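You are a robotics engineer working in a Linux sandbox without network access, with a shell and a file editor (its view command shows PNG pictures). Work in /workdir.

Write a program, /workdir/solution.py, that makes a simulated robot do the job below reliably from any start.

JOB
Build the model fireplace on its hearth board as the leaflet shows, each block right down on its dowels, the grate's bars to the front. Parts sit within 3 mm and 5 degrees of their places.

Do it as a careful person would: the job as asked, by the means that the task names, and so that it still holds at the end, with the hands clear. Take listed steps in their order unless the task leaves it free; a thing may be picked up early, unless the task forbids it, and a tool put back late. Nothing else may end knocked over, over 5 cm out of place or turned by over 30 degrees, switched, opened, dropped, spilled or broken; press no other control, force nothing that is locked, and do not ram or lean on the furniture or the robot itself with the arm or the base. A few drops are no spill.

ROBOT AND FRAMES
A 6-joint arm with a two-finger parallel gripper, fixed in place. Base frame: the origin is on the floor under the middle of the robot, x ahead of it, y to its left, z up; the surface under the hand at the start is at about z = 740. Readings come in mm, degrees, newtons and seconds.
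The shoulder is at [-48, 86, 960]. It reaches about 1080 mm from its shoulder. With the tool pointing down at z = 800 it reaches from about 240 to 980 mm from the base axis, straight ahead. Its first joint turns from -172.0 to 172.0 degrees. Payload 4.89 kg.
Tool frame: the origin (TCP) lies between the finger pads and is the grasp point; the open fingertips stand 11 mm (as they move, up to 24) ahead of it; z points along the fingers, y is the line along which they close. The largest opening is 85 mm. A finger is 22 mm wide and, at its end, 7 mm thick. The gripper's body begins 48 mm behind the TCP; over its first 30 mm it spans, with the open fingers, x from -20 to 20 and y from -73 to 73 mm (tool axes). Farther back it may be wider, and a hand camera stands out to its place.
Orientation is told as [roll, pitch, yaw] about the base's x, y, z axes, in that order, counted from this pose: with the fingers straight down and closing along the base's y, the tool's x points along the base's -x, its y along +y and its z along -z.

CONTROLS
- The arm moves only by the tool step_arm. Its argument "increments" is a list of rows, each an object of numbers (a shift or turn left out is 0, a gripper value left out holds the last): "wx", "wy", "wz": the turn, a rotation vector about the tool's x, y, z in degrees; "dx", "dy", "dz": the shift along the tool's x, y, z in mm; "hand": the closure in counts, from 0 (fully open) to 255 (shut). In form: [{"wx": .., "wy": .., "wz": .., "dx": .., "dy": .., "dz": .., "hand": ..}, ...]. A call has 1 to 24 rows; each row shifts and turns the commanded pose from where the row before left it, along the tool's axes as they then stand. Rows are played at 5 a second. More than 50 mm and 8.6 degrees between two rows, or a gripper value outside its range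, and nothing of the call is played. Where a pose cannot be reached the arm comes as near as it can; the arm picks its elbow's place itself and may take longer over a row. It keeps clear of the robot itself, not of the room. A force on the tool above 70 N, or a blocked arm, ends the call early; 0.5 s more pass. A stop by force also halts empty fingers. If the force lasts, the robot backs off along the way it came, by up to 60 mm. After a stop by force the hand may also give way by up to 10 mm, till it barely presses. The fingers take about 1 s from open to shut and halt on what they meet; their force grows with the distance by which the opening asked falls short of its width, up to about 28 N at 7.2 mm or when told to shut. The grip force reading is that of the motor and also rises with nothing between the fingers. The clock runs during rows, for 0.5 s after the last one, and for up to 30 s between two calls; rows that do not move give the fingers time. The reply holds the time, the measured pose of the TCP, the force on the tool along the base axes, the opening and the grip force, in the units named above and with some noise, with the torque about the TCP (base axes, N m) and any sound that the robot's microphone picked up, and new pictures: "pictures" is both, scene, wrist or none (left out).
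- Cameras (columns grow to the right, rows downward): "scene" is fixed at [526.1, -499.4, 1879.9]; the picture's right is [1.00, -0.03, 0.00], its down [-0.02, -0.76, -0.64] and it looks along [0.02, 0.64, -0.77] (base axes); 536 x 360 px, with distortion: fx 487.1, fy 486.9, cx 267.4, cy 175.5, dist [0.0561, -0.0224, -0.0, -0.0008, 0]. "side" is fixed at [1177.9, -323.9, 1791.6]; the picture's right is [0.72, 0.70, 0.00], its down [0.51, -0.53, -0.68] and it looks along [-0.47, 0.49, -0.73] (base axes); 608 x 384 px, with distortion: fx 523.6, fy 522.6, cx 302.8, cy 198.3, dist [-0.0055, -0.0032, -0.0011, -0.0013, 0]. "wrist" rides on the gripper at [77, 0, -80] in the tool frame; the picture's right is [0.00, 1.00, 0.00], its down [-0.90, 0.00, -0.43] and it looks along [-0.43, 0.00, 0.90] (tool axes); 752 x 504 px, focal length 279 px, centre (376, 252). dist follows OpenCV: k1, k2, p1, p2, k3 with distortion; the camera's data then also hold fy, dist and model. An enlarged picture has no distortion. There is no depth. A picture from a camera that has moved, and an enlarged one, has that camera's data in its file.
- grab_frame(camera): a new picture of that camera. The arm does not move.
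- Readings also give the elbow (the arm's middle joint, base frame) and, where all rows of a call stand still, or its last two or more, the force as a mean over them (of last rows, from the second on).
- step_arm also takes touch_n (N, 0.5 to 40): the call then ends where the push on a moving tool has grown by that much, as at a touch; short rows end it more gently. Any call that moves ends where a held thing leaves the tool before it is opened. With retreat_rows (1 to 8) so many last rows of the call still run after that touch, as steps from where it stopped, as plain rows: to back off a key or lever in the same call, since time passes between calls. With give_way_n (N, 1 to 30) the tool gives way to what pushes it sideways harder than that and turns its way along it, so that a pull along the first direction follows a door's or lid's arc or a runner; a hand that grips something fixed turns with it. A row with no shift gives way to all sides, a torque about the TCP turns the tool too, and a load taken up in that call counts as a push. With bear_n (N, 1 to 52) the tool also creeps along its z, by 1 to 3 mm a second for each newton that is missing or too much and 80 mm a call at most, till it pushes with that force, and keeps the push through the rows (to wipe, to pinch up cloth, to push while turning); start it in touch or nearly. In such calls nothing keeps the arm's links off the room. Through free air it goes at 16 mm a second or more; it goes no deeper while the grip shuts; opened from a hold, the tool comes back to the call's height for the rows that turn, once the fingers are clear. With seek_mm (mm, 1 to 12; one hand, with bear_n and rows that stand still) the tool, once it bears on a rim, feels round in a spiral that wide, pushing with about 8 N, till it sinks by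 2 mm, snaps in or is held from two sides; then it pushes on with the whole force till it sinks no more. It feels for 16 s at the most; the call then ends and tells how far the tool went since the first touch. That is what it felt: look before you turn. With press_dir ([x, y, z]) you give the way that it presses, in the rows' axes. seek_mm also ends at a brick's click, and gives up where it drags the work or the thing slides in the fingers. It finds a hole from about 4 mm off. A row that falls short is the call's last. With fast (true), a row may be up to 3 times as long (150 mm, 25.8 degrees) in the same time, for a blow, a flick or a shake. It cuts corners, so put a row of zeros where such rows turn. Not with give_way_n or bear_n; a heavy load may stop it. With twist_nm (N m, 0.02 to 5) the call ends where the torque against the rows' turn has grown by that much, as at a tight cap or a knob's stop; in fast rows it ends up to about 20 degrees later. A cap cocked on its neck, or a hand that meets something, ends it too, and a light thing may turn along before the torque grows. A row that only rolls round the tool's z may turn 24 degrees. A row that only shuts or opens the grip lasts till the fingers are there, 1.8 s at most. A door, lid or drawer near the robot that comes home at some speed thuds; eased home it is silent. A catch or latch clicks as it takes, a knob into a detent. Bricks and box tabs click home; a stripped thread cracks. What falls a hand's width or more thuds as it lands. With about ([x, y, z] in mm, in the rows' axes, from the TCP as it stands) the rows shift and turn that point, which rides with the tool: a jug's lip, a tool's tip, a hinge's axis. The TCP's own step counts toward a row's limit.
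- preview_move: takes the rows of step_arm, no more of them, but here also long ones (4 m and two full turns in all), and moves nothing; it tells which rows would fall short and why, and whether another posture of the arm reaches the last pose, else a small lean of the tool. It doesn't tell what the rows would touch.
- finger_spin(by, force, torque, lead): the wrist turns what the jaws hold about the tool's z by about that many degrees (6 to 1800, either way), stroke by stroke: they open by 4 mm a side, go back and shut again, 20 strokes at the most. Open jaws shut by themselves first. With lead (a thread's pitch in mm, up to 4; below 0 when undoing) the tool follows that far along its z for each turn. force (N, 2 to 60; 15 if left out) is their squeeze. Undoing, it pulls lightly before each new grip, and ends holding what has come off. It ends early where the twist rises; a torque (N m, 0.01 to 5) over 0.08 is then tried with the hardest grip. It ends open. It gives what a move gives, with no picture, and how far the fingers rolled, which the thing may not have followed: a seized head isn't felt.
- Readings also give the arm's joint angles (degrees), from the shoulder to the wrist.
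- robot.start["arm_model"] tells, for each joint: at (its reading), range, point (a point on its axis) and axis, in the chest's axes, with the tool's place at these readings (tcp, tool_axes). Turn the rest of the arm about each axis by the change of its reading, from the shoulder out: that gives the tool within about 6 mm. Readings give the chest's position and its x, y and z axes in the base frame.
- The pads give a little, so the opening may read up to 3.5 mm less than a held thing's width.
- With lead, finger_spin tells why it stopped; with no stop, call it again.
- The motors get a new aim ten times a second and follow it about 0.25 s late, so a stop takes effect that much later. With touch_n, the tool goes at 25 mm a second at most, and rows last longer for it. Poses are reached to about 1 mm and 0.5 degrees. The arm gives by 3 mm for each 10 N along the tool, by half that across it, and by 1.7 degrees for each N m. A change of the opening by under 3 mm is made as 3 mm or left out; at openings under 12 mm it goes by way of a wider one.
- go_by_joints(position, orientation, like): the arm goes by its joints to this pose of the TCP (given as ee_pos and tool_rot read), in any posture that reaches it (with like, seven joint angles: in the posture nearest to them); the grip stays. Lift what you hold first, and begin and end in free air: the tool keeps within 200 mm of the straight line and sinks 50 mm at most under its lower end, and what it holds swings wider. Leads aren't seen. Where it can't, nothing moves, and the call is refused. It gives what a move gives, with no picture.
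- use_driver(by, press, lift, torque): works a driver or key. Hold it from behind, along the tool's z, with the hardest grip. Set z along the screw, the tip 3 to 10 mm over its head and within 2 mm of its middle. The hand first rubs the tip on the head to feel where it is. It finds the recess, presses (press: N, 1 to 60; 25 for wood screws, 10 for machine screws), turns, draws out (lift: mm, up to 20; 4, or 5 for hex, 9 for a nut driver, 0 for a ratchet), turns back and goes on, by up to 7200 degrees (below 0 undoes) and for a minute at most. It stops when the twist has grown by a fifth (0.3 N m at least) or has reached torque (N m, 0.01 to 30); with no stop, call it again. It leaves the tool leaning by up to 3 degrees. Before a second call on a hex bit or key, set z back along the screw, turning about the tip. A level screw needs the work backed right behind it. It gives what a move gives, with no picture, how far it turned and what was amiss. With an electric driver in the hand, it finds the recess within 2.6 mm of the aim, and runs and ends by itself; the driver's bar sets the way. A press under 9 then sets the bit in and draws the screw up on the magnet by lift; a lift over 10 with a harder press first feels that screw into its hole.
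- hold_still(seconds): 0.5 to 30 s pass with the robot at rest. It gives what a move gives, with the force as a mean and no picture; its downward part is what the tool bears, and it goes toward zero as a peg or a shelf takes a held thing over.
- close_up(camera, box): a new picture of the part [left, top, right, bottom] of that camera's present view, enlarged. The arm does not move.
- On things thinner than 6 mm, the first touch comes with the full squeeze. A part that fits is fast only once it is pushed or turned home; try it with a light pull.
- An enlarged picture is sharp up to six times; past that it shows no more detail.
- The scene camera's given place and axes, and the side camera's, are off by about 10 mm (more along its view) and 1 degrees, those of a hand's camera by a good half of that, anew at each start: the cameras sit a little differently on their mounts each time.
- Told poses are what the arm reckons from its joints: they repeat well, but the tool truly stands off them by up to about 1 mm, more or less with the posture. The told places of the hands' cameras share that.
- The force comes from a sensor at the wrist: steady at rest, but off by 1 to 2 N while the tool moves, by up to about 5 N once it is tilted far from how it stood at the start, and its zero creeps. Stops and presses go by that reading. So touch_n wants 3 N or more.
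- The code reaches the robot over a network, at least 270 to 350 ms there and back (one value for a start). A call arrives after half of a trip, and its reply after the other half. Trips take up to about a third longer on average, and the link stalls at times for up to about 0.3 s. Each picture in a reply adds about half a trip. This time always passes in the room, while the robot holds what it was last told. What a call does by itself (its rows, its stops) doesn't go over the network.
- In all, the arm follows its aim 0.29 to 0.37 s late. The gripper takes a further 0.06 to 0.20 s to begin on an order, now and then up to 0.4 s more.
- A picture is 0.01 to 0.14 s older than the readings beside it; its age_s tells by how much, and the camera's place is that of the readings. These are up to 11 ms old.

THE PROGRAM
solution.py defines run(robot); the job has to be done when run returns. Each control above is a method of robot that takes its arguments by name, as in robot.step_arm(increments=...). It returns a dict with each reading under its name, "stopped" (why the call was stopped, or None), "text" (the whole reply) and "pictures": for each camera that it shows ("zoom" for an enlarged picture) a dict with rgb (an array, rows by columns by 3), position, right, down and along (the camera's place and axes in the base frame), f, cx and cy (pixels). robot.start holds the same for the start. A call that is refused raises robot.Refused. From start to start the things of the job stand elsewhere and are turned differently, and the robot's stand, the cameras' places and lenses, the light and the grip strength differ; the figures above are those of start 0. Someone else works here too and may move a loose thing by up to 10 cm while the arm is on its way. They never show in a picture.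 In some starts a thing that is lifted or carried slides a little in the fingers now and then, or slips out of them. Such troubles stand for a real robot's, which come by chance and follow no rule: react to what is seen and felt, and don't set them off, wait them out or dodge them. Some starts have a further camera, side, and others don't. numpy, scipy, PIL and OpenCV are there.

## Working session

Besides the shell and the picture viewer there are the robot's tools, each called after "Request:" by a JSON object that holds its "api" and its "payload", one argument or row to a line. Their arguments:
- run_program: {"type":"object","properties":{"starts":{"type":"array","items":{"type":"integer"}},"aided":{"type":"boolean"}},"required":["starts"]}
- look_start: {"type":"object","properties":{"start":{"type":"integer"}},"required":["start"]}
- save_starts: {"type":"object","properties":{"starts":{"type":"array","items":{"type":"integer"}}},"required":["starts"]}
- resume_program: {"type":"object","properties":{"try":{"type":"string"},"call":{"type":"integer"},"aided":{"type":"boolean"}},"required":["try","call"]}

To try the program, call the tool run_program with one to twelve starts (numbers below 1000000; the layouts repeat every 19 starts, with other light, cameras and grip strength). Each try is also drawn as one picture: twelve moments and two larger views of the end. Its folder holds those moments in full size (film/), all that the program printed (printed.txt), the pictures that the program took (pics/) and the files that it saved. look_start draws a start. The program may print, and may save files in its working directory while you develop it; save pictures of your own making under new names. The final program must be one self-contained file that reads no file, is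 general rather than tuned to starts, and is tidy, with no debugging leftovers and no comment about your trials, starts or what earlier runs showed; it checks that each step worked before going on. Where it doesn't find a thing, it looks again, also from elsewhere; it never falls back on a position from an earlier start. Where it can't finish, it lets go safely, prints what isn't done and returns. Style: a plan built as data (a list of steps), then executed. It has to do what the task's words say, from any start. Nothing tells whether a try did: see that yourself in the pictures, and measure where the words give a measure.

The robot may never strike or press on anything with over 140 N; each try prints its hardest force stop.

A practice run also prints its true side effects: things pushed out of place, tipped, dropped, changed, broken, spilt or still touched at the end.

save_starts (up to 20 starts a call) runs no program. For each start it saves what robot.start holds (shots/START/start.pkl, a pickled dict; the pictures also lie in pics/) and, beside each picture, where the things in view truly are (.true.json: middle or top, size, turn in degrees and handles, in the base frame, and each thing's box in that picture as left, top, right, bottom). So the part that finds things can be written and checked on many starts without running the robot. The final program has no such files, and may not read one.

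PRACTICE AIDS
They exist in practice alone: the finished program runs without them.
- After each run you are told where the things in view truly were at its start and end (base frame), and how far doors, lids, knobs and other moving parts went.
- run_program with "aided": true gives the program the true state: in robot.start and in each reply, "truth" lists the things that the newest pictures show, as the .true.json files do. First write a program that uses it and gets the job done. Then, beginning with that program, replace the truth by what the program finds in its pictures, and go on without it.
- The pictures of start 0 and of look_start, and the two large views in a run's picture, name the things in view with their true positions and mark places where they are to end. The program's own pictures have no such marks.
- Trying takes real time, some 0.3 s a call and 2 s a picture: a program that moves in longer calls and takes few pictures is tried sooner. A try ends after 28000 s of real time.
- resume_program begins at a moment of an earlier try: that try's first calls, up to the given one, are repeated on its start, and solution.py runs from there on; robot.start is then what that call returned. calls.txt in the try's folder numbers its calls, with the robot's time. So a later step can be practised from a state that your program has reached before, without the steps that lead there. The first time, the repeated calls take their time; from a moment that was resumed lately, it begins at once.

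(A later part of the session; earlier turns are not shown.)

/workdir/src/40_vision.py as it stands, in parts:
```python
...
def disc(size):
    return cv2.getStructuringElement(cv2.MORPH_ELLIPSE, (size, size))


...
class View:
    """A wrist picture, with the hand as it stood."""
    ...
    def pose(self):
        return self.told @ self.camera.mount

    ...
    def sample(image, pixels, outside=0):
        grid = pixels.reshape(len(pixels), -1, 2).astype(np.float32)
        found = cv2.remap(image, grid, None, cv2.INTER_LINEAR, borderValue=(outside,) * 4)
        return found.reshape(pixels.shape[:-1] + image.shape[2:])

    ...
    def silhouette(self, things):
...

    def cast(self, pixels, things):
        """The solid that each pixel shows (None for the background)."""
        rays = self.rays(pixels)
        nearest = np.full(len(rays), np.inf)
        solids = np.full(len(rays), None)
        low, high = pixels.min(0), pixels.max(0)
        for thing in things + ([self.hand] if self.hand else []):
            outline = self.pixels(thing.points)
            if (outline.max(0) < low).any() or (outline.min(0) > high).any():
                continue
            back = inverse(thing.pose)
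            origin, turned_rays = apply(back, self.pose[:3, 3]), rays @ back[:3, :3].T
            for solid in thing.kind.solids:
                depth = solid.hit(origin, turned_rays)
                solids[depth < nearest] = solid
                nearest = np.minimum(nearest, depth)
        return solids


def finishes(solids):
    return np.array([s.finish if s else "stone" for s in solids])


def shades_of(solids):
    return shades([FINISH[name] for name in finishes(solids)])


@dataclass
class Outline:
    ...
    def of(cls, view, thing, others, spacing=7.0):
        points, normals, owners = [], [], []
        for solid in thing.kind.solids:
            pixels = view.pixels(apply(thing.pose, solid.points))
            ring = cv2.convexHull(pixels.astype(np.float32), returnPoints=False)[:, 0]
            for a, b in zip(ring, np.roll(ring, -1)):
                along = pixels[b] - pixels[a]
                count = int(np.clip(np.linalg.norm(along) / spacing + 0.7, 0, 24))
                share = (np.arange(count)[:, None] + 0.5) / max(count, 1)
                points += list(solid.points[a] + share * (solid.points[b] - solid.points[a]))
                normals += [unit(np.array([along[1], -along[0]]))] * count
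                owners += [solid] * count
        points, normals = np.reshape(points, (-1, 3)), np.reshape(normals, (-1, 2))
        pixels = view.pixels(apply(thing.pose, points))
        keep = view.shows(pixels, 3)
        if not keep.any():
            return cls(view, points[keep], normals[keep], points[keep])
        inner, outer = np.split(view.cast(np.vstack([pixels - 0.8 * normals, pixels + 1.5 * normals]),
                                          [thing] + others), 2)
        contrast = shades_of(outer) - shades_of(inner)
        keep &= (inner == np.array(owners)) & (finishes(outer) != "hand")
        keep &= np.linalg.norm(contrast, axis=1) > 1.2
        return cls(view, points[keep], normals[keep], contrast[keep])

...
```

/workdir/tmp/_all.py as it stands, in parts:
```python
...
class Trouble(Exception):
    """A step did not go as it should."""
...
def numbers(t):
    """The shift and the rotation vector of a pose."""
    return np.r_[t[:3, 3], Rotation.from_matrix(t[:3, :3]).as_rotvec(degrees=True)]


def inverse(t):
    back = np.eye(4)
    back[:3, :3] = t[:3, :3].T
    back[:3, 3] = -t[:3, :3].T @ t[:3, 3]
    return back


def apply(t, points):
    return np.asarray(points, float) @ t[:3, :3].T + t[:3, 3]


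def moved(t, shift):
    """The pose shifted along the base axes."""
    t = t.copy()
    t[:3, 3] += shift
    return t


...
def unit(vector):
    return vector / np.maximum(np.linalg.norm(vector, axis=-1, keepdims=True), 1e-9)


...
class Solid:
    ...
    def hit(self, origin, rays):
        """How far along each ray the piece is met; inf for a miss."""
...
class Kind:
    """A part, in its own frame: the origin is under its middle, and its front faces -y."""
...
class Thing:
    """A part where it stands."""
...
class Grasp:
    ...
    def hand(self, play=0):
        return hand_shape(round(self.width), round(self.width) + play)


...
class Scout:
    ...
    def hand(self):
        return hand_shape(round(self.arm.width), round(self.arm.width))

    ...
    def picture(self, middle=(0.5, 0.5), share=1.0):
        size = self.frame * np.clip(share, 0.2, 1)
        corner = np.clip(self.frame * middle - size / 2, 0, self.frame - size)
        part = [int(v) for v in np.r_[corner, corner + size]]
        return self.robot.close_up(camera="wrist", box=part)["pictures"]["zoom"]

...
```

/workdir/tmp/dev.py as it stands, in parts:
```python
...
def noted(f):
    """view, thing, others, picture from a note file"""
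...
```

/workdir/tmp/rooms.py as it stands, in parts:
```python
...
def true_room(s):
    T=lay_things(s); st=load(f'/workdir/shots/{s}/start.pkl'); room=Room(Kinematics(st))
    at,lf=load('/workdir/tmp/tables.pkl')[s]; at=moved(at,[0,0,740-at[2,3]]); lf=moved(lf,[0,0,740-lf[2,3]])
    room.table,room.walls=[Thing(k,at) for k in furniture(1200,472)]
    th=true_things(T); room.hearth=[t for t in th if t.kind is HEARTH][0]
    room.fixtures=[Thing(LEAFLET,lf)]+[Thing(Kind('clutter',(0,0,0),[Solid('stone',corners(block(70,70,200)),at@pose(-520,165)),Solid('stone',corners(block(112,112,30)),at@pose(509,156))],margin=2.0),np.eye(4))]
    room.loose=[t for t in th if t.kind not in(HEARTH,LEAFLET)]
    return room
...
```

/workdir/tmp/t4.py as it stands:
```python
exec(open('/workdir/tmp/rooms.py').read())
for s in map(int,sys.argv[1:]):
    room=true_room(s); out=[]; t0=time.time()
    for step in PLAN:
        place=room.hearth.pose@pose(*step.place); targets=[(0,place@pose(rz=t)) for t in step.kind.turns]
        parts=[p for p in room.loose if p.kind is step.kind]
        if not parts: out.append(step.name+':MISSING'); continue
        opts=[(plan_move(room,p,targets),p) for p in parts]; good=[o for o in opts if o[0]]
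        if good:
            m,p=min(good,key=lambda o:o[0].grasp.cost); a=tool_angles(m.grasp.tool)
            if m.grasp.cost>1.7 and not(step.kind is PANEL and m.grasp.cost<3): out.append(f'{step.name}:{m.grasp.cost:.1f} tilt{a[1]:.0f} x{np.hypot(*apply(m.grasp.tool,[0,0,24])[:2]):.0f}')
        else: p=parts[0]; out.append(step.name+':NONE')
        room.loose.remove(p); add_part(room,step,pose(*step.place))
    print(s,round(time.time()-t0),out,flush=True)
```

Request:
{"api": "run_program", "payload": {
  "starts": [9],
  "aided": true
}}

```text
start 9: the program crashed; ended at 24 s after 10 calls; force stops 0; side effects: none; picture: runs/011_start9/film.png
truly, at the start (base frame, mm): hearth board middle [548.0, 393.0, 762.0], turned -46.0 degrees; log rack middle [375.0, 522.0, 751.0], turned -45.0 degrees; brick pier middle [480.0, 682.0, 782.0], turned -116.0 degrees; log rack middle [712.0, 150.0, 751.0], turned -164.0 degrees; brick pier middle [858.0, 267.0, 782.0], turned -158.0 degrees; fire grate middle [289.0, 425.0, 750.0], turned 60.0 degrees; chimney breast middle [524.0, 229.0, 779.0], turned -144.0 degrees; brick wall panel middle [510.0, 744.0, 779.0], turned -48.0 degrees; brick lintel middle [810.0, 191.0, 751.0], turned -32.0 degrees; wide chimney block middle [357.0, 598.0, 771.0], turned -26.0 degrees; slim chimney block middle [649.0, 220.0, 772.0], turned -163.0 degrees; chimney coping middle [351.0, 389.0, 749.0], turned -96.0 degrees; chimney pot middle [794.0, 47.0, 751.0], turned -21.0 degrees; leaflet middle [687.0, 503.0, 885.0], turned -43.0 degrees
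truly, at the end (base frame, mm): hearth board middle [548.0, 393.0, 762.0], turned -46.0 degrees; log rack middle [375.0, 522.0, 751.0], turned -45.0 degrees; brick pier middle [480.0, 682.0, 782.0], turned -116.0 degrees; log rack middle [712.0, 150.0, 751.0], turned -164.0 degrees; brick pier middle [858.0, 267.0, 782.0], turned -158.0 degrees; fire grate middle [289.0, 425.0, 750.0], turned 60.0 degrees; chimney breast middle [524.0, 229.0, 779.0], turned -144.0 degrees; brick wall panel middle [510.0, 744.0, 779.0], turned -48.0 degrees; brick lintel middle [810.0, 191.0, 751.0], turned -32.0 degrees; wide chimney block middle [357.0, 598.0, 771.0], turned -26.0 degrees; slim chimney block middle [649.0, 220.0, 772.0], turned -163.0 degrees; chimney coping middle [351.0, 389.0, 749.0], turned -96.0 degrees; chimney pot middle [794.0, 47.0, 751.0], turned -21.0 degrees; glue bottle middle [325.0, 891.0, 827.0], turned -35.0 degrees; leaflet middle [687.0, 503.0, 885.0], turned -43.0 degrees
tip stopped in row 16: the force on the tool changed by as much as was asked; the commanded pose now lies on the row's line, as far along as the tool got [-370.2  230.4  301. ] [-2.7, -2.1, -0.2]
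Traceback (most recent call last):
  File "solution.py", line 1313, in run
    print(w,arm.play(arm.line(P(-370,260,300,180),5),touch_n=4),loc(),arm.reading['force'],arm.reading['torque'])
                     ~~~~~~~~^^^^^^^^^^^^^^^^^^^^^^^
  File "solution.py", line 449, in line
    raise Trouble("a pose is out of reach")
<run_path>.Trouble: a pose is out of reach
```

```bash
cd /workdir
python3 - <<'E'
s=open('src/40_vision.py').read()
old=s[s.index("    def cast(self"):s.index("def finishes")]
new='''    def cast(self, pixels, things):
        """The solid that each pixel shows (None for the background), and how far off it is."""
        rays = self.rays(pixels)
        nearest = np.full(len(rays), np.inf)
        solids = np.full(len(rays), None)
        low, high = pixels.min(0), pixels.max(0)
        for thing in things + ([self.hand] if self.hand else []):
            outline = self.pixels(thing.points)
            if (outline.max(0) < low).any() or (outline.min(0) > high).any():
                continue
            back = inverse(thing.pose)
            origin, turned_rays = apply(back, self.pose[:3, 3]), rays @ back[:3, :3].T
            for solid in thing.kind.solids:
                depth = solid.hit(origin, turned_rays)
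                solids[depth < nearest] = solid
                nearest = np.minimum(nearest, depth)
        return solids, nearest

    def edges(self, blur):
        """For each pixel how clear an edge it lies on, and that edge's direction at twice its angle."""
        smooth = cv2.GaussianBlur(self.colour * np.float32([2, 2, 1]), (0, 0), blur)
        across, down = (cv2.Sobel(smooth, -1, dx, 1 - dx, scale=blur / 8) for dx in (1, 0))
        both = np.dstack([(across ** 2 - down ** 2).sum(2), 2 * (across * down).sum(2)])
        strength = np.sqrt(np.linalg.norm(both, axis=2, keepdims=True))
        return both / (strength + 1e-6) / (strength + 0.05)


'''
s=s.replace(old,new)
s=s.replace("""        inner, outer = np.split(view.cast(np.vstack([pixels - 0.8 * normals, pixels + 1.5 * normals]),
                                          [thing] + others), 2)
""","""        beside = np.vstack([pixels - 0.8 * normals, pixels + 1.5 * normals])
        inner, outer = np.split(view.cast(beside, [thing] + others)[0], 2)
""")
s=s.rstrip('\n')+'''


class Imprint:
    """The edges that a part shows as it is gripped; by them it is followed in the fingers."""

    def __init__(self, view, part):
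        edges = view.edges(1.5)
        strength = np.linalg.norm(edges, axis=2)
        inside = cv2.dilate(view.silhouette([part]), disc(9))
        inside &= 1 - cv2.dilate(view.silhouette([view.hand]), disc(5))
        ridge = (strength >= 0.98 * cv2.dilate(strength, disc(3))) & (strength > 0.15) & (inside > 0)
        pixels = np.argwhere(ridge)[:, ::-1].astype(float)
        pixels = pixels[np.random.default_rng(0).permutation(len(pixels))[:600]]
        if len(pixels) < 30:
            raise Trouble(f"the {part.kind.name} can't be seen in the fingers")
        inward = unit(view.pixels(part.middle) - pixels)
        depth = np.full(len(pixels), np.inf)
        for step in range(0, 12, 2):
            depth = np.where(np.isinf(depth), view.cast(pixels + step * inward, [part])[1], depth)
        pixels, depth = pixels[np.isfinite(depth)], depth[np.isfinite(depth)]
        self.points = apply(inverse(view.hand.pose), view.pose[:3, 3] + view.rays(pixels) * depth[:, None])
        self.edges = View.sample(edges, pixels)

    def likeness(self, view, edges, slides, count=None):
        """How well the view shows the imprint after each slide, counted from the grip's own picture."""
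        points = apply(view.hand.pose, self.points[:count] @ slides[:, :3, :3].transpose(0, 2, 1)
                       + slides[:, None, :3, 3])
        found = View.sample(edges, view.pixels(points))
        return (found * self.edges[:count]).sum((1, 2)) / np.square(self.edges[:count]).sum()

    def slide(self, view):
        """How the part has moved along the pads, in the tool's frame, and how sure that is."""
        def slides(values):
            turns = {angle: pose(z=12) @ pose(ry=angle) @ pose(z=-12) for angle in np.unique(values[:, 2])}
            return np.array([moved(turns[angle], [x, 0, z]) for x, z, angle in values])

        sharp = view.edges(1.5)
        grid = np.array(list(itertools.product(np.arange(-5, 5.1, 1), np.arange(-9, 16, 0.75), range(-12, 13))))
        rough = self.likeness(view, cv2.GaussianBlur(sharp, (0, 0), 2.5), slides(grid), 200)
        best = np.vstack([np.zeros(3), grid[np.argsort(-rough)[:12]]])
        around = np.array(list(itertools.product((0, -1, 1), repeat=3)))
        for step in (0.4, 0.4, 0.4, 0.2, 0.2, 0.2, 0.1, 0.1, 0.05):
            tried = best[:, None] + step * around
            scores = self.likeness(view, sharp, slides(tried.reshape(-1, 3))).reshape(len(best), -1)
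            best = tried[np.arange(len(best)), scores.argmax(1)]
        return slides(best)[scores.max(1).argmax()], scores.max()
'''
open('src/40_vision.py','w').write(s)
E
cat > tmp/t6.py <<'E'
exec(open('/workdir/tmp/dev.py').read())
for d in sys.argv[1:]:
    out=[]
    for f in sorted(glob.glob(d+'/n*gripped.pkl')):
        n=int(f.split('/n')[-1][:3]); g=f'{d}/n{n+2:03d}_held.pkl'
        if not glob.glob(g): continue
        va,ta,_,da=noted(f); vb,tb,_,db=noted(g); t0=time.time()
        im=Imprint(va,ta); s,q=im.slide(vb); v=numbers(pose(z=-12)@s@pose(z=12))
        out.append(f'{n}{ta.kind.name.split()[-1][:4]} {q:.2f} {v[0]:.1f} {v[2]:.1f} {v[4]:.1f}')
    print(d[-7:],' | '.join(out),round(time.time()-t0,1))
E
python3 tmp/t6.py runs/010_start{0,2,4,5,6,10}
```

```text
_start0 4grat 0.61 -1.5 1.2 -0.8 | 13rack 0.75 0.6 1.6 1.0 | 22rack 0.64 0.0 -0.4 -0.1 | 31brea 0.68 -0.1 -0.2 -0.3 | 40pier 0.72 -0.0 0.2 0.1 | 49pier 0.76 -0.2 0.2 0.2 | 58pane 0.73 0.7 -0.8 -0.1 0.4
_start2 4grat 0.48 0.1 0.2 -0.6 | 13rack 0.61 -2.4 3.4 -2.5 | 22rack 0.66 -0.4 0.2 -0.2 | 31brea 0.73 0.1 -0.2 -0.2 | 40pier 0.65 -0.2 0.1 0.1 | 49pier 0.62 0.0 0.3 0.3 | 58pane 0.77 -2.9 3.3 -1.0 | 67lint 0.67 -0.1 -0.1 -0.1 | 81bloc 0.49 -0.1 7.2 -0.6 | 93bloc 0.59 -0.7 1.0 0.2 | 102copi 0.53 -0.2 0.2 0.2 | 111pot 0.57 -0.4 0.2 0.2 0.4
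_start4 4grat 0.71 0.8 -0.8 0.1 | 13rack 0.75 0.7 -0.3 0.5 | 22rack 0.78 -0.2 -0.3 0.0 | 31brea 0.85 0.2 0.3 0.1 | 40pier 0.75 -0.2 0.2 0.0 | 49pier 0.48 0.0 -0.2 -0.1 | 58pane 0.78 -0.2 0.3 0.6 | 67lint 0.75 -0.4 1.2 0.6 | 76bloc 0.80 0.3 0.1 0.1 | 85bloc 0.83 -0.2 0.2 -0.2 | 94copi 0.53 0.1 0.1 -0.2 | 103pot 0.59 -0.1 0.7 -0.1 0.4
_start5 4grat 0.83 -0.9 1.2 -0.7 | 13rack 0.83 -0.2 -0.6 -0.2 | 22rack 0.82 -0.4 2.7 0.8 | 31brea 0.82 -0.2 0.1 -0.2 | 40pier 0.77 -0.4 0.2 0.3 | 49pier 0.72 -0.2 -0.3 -0.1 | 58pane 0.57 0.0 -0.8 -0.6 0.3
_start6 4grat 0.73 0.5 -0.4 0.3 | 13rack 0.72 0.3 0.1 0.1 | 23rack 0.82 1.0 -1.2 1.0 | 32brea 0.79 0.5 0.1 0.0 | 41pier 0.66 0.1 -0.1 0.1 | 50pier 0.75 -0.2 0.1 0.0 | 59pane 0.84 -0.4 1.0 0.2 | 73lint 0.80 0.0 2.7 0.7 | 82bloc 0.82 -0.1 0.1 0.0 | 91bloc 0.81 0.2 -0.2 0.0 | 100copi 0.65 -0.2 -0.1 -0.1 0.3
start10 4grat 0.63 -0.6 1.1 -0.6 | 14rack 0.67 -0.2 -0.4 0.1 | 23rack 0.76 0.4 -0.8 0.8 | 32brea 0.82 0.2 -0.7 -0.2 | 41pier 0.68 -0.7 -0.1 0.1 | 50pier 0.58 0.2 -0.1 0.3 | 59pane 0.74 0.4 -0.2 -0.2 0.4
```

```bash
cd /workdir && python3 - <<'E'
s=open('src/40_vision.py').read()
a=s.index("        self.points = apply(inverse(view.hand.pose), view.pose")
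s=s[:a]+'''        self.points = apply(inverse(view.hand.pose), view.pose[:3, 3] + view.rays(pixels) * depth[:, None])
        self.edges = View.sample(edges, pixels)
        self.rig = inverse(view.pose) @ view.hand.pose
        middle = self.points.mean(0)
        sight = middle - inverse(self.rig)[:3, 3]
        self.frame = pose(*middle, ry=np.degrees(np.arctan2(sight[0], sight[2])))

    def slides(self, values):
        """Shifts across and along the line of sight and turns between the pads, as poses of the tool."""
        turns = {angle: pose(ry=angle) for angle in np.unique(values[:, 2])}
        poses = np.array([turns[angle] for angle in values[:, 2]])
        poses[:, [0, 2], 3] = values[:, :2]
        return self.frame @ poses @ inverse(self.frame)

    def likeness(self, view, edges, values, count=None):
        """How well a view shows the imprint after each slide; the grip's own picture would give 1."""
        poses = view.pose @ self.rig @ self.slides(values)
        points = self.points[:count] @ poses[:, :3, :3].transpose(0, 2, 1) + poses[:, None, :3, 3]
        found = View.sample(edges, view.pixels(points))
        return (found * self.edges[:count]).sum((1, 2)) / np.square(self.edges[:count]).sum()

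    def slide(self, view):
        """How the part has moved along the pads, in the tool's frame, and how sure that is."""
        sharp = view.edges(1.5)
        grid = np.array(list(itertools.product(np.arange(-8, 12, 0.5), np.arange(-9, 16, 1.5), range(-14, 15))))
        rough = self.likeness(view, cv2.GaussianBlur(sharp, (0, 0), 2.5), grid, 200)
        best = np.vstack([np.zeros(3), grid[np.argsort(-rough)[:12]]])
        around = np.array(list(itertools.product((0, -1, 1), (0, -3, 3), (0, -2, 2))))
        for step in (0.2, 0.2, 0.2, 0.1, 0.1, 0.1, 0.05, 0.05, 0.025, 0.025):
            tried = best[:, None] + step * around
            scores = self.likeness(view, sharp, tried.reshape(-1, 3)).reshape(len(best), -1)
            best = tried[np.arange(len(best)), scores.argmax(1)]
        return self.slides(best)[scores.max(1).argmax()], scores.max()
'''
open('src/40_vision.py','w').write(s)
E
python3 tmp/t6.py runs/010_start{0,2,4,5,6,10}
```

```text
_start0 4grat 0.77 0.0 -0.0 0.0 | 13rack 0.75 0.4 1.7 0.9 | 22rack 0.69 0.0 0.0 0.0 | 31brea 0.82 0.1 -0.0 -0.2 | 40pier 0.74 -0.0 0.0 0.0 | 49pier 0.76 0.0 0.2 0.2 | 58pane 0.73 -0.0 0.0 0.0 0.4
_start2 4grat 0.67 0.0 0.0 0.0 | 13rack 0.67 0.0 0.0 0.0 | 22rack 0.67 0.0 -0.0 0.0 | 31brea 0.76 -0.0 0.0 0.0 | 40pier 0.69 0.0 -0.0 0.0 | 49pier 0.65 -0.1 0.0 0.1 | 58pane 0.76 -0.1 0.9 -0.7 | 67lint 0.67 0.1 -0.1 0.1 | 81bloc 0.64 0.2 7.0 -0.5 | 93bloc 0.75 0.0 0.0 0.0 | 102copi 0.52 -0.0 0.1 0.4 | 111pot 0.57 -0.0 0.0 0.1 0.4
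_start4 4grat 0.73 0.1 0.0 -0.5 | 13rack 0.75 -0.0 0.0 0.0 | 22rack 0.81 -0.0 0.0 0.0 | 31brea 0.88 0.0 0.0 0.0 | 40pier 0.77 -0.0 -0.0 0.0 | 49pier 0.76 -0.0 -0.0 0.0 | 58pane 0.78 -0.2 0.3 0.3 | 67lint 0.75 -0.7 1.3 0.5 | 76bloc 0.81 0.0 0.0 0.0 | 85bloc 0.83 0.0 0.0 0.0 | 94copi 0.53 -0.0 0.0 0.0 | 103pot 0.65 0.0 0.0 0.0 0.4
_start5 4grat 0.83 0.0 -0.0 -0.0 | 13rack 0.83 -0.0 0.0 0.0 | 22rack 0.82 0.3 3.1 0.9 | 31brea 0.88 -0.0 0.0 0.0 | 40pier 0.77 -0.2 0.2 0.3 | 49pier 0.87 0.0 0.0 0.0 | 58pane 0.59 -0.0 -0.0 0.0 0.4
_start6 4grat 0.80 0.0 -0.0 0.0 | 13rack 0.72 0.0 0.0 0.0 | 23rack 0.83 -0.0 0.0 0.0 | 32brea 0.94 0.0 0.0 0.0 | 41pier 0.72 0.0 -0.0 0.0 | 50pier 0.77 0.0 -0.0 0.0 | 59pane 0.89 -0.0 0.0 0.0 | 73lint 0.82 -0.0 2.9 0.5 | 82bloc 0.84 0.0 0.0 0.0 | 91bloc 0.87 0.0 0.0 0.0 | 100copi 0.65 0.0 0.0 0.0 0.5
start10 4grat 0.63 0.0 0.0 0.0 | 14rack 0.68 -0.0 0.0 0.0 | 23rack 0.77 0.4 -0.5 0.8 | 32brea 0.83 0.0 0.0 0.0 | 41pier 0.70 -0.1 0.0 0.1 | 50pier 0.68 0.1 -0.1 0.3 | 59pane 0.74 0.3 -0.5 -0.1 0.4
```

```bash
cd /workdir && sed -n '/ 5[5-9] c/p;/ 6[0-2] c/p' runs/010_start2/log.txt | cut -c1-150; cat > tmp/v3.py <<'E'
exec(open('/workdir/tmp/dev.py').read())
ims=[]
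for f,g in zip(sys.argv[1::2],sys.argv[2::2]):
    va,ta,_,da=noted(f); vb,tb,_,db=noted(g); im=Imprint(va,ta); s,q=im.slide(vb)
    for v,d,sl in((va,da,np.eye(4)),(vb,db,s)):
        I=np.ascontiguousarray(d['picture']['rgb'][...,::-1]).copy()
        for p in v.pixels(apply(v.pose@im.rig@sl,im.points)): I[int(round(p[1]))%504,int(round(p[0]))%752]=(0,0,255)
        ims.append(I[:,226:526])
cv2.imwrite('/workdir/tmp/o.png',cv2.resize(np.hstack(ims),None,fx=1.3,fy=1.3))
E
python3 tmp/v3.py runs/010_start2/n0{58,60}_*.pkl runs/010_start4/n0{67,69}_*.pkl
```

```text
 55 c139 wall panel 2.92 [0.0, -0.0, 0.0, 48.0, 0.0, 75.2, 50.0, 100.0] 
 56 c143 pre        0.83 [-0.1, 0.4, 0.0, 0.0, 0.0, -0.1] true-est(tool) [0.1, -0.8, -1.1] yaw 0 tilt 0
 57 c146 grip       0.00 [0.5, 0.3, -0.1, 0.0, 0.0, 0.0] 
 58 c147 gripped    0.00 [] true-est(tool) [0.1, -1.1, -1.1] yaw 0 tilt 0
 59 c151 hearth     0.64 [0.2, -0.3, 0.0, 0.0, 0.0, 0.1] true-est(tool) [-0.2, 1.1, 37.9] yaw -0 tilt 0
 60 c152 held       0.95 [3.2, 0.2, -2.0, 0.0, -2.1, 0.0] true-est(tool) [-1.7, 0.2, 1.6] yaw -0 tilt 3
 61 c154 above      1.00 [0.3, -0.4, -67.0, 0.0, -0.1, 0.2] 
 62 c154 seat       1.00 [0.3, -0.4, -77.0, 0.0, -0.1, 0.2, -0.1, 0.9, 0.5] 
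```

View /workdir/tmp/o.png

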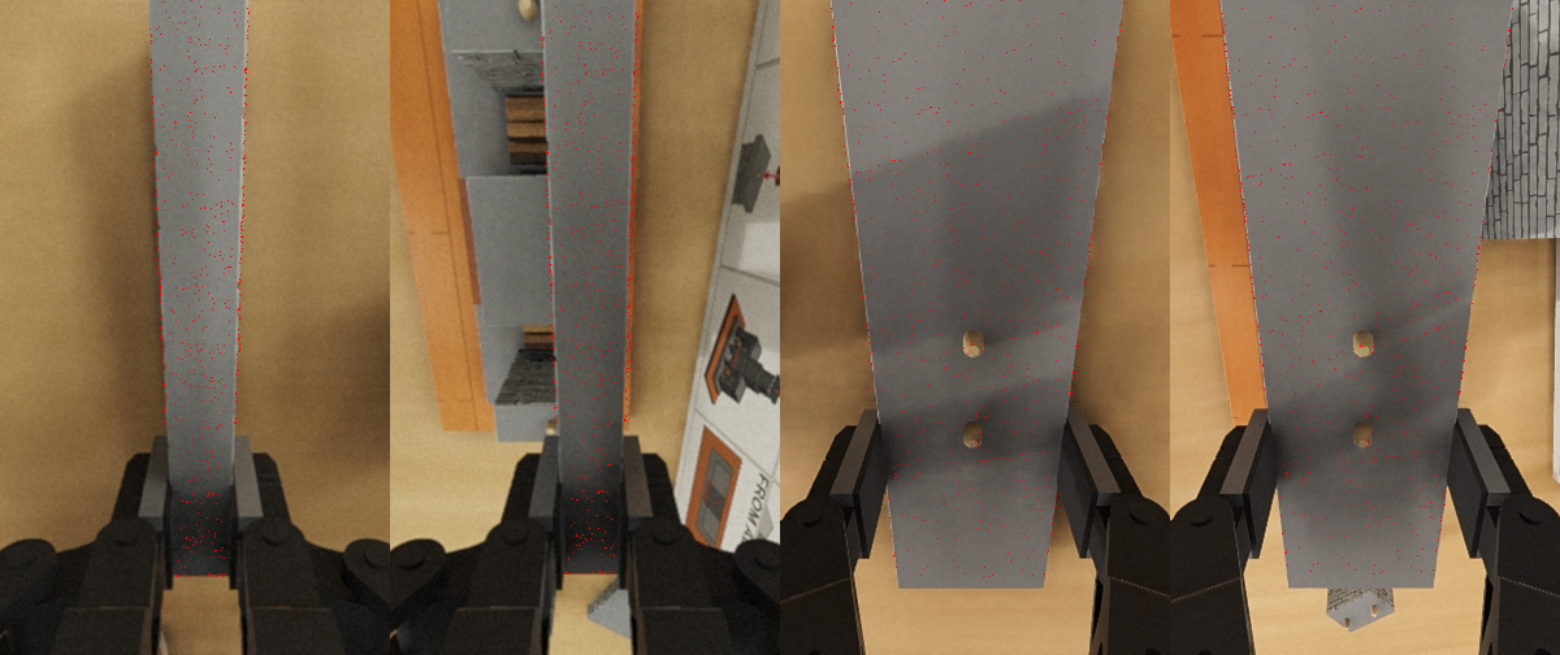

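```bash
cd /workdir && python3 - <<'E'
s=open('src/40_vision.py').read()
a=s.index("        inside = cv2.dilate(view.silhouette([part]), disc(9))"); b=s.index("        if len(pixels) < 30:")
s=s[:a]+'''        fingers = Thing(Kind("fingers", (0, 0, 0), view.hand.kind.solids[:6]), view.hand.pose)
        inside = cv2.dilate(view.silhouette([part]), disc(9)) > cv2.dilate(view.silhouette([fingers]), disc(5))
        peaks = inside & (strength >= cv2.dilate(strength, disc(5))) & (strength > 0.25)
        pixels = np.argwhere(peaks)[np.argsort(-strength[peaks])[:600], ::-1].astype(float)
        pixels = pixels[view.rays(pixels) @ view.hand.pose[:3, 2] > PALM]
'''+s[b:]
s=s.replace('''class Imprint:''','''PALM = np.cos(np.radians(63))


class Imprint:''')
s=s.replace("values, count=None):","values, stride=1):").replace("[:count]","[::stride]").replace("grid, 200)","grid, 1 + len(self.points) // 200)")
open('src/40_vision.py','w').write(s)
E
python3 tmp/t6.py runs/010_start{0,2,4,5,6,10}
```

```text
_start0 4grat 0.60 0.0 0.0 0.0 | 13rack 0.52 0.2 1.8 0.7 | 22rack 0.51 0.0 0.0 0.0 | 31brea 0.84 0.1 0.1 0.0 | 40pier 0.62 -0.0 0.0 0.0 | 49pier 0.67 0.0 0.0 0.0 | 58pane 0.63 0.0 -0.0 0.0 0.4
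_start2 4grat 0.49 -0.1 0.2 -0.8 | 13rack 0.47 -0.0 -0.0 0.0 | 22rack 0.51 -0.0 0.0 0.0 | 31brea 0.86 0.0 -0.0 0.0 | 40pier 0.52 -0.0 -0.0 0.0 | 49pier 0.54 -0.0 -0.0 0.0 | 58pane 0.55 0.4 0.2 -2.2 | 67lint 0.52 0.3 -0.8 -0.6 | 81bloc 0.68 0.1 7.2 -0.4 | 93bloc 0.78 0.0 0.0 0.0 | 102copi 0.46 -0.1 0.1 -0.1 | 111pot 0.33 -0.5 0.7 -0.5 0.3
_start4 4grat 0.55 -0.0 0.0 0.0 | 13rack 0.59 0.0 0.0 0.0 | 22rack 0.60 0.0 0.0 0.0 | 31brea 0.94 -0.0 0.0 0.0 | 40pier 0.70 -0.0 -0.0 0.0 | 49pier 0.61 -0.0 0.0 0.0 | 58pane 0.71 -0.3 0.4 0.4 | 67lint 0.64 -0.6 0.6 0.2 | 76bloc 0.85 -0.0 0.0 0.0 | 85bloc 0.84 -0.0 0.0 0.0 | 94copi 0.52 0.0 -0.0 0.0 | 103pot 0.40 0.4 -0.7 -1.0 0.3
_start5 4grat 0.65 0.0 0.0 -0.9 | 13rack 0.66 0.0 0.0 0.0 | 22rack 0.63 0.5 2.8 0.6 | 31brea 0.83 0.1 0.0 -0.2 | 40pier 0.69 0.4 -0.2 0.3 | 49pier 0.81 0.1 -0.1 -0.3 | 58pane 0.66 -0.2 -0.1 -0.1 0.3
_start6 4grat 0.61 0.0 0.0 0.0 | 13rack 0.59 0.0 0.0 0.0 | 23rack 0.64 1.0 -1.1 0.9 | 32brea 0.95 0.0 0.0 0.0 | 41pier 0.65 -0.0 0.0 0.0 | 50pier 0.63 -0.0 0.0 0.0 | 59pane 0.75 0.4 -0.6 -0.2 | 73lint 0.83 -0.1 2.7 0.7 | 82bloc 0.88 0.0 -0.0 0.0 | 91bloc 0.87 0.0 0.0 0.0 | 100copi 0.61 -0.0 0.0 0.0 0.3
start10 4grat 0.43 -0.0 0.1 1.0 | 14rack 0.47 0.2 -0.2 0.6 | 23rack 0.58 0.4 -0.5 0.6 | 32brea 0.88 -0.0 -0.0 0.0 | 41pier 0.56 0.3 -0.6 -0.1 | 50pier 0.53 -0.0 0.0 0.0 | 59pane 0.59 0.4 -0.7 -0.2 0.2
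```

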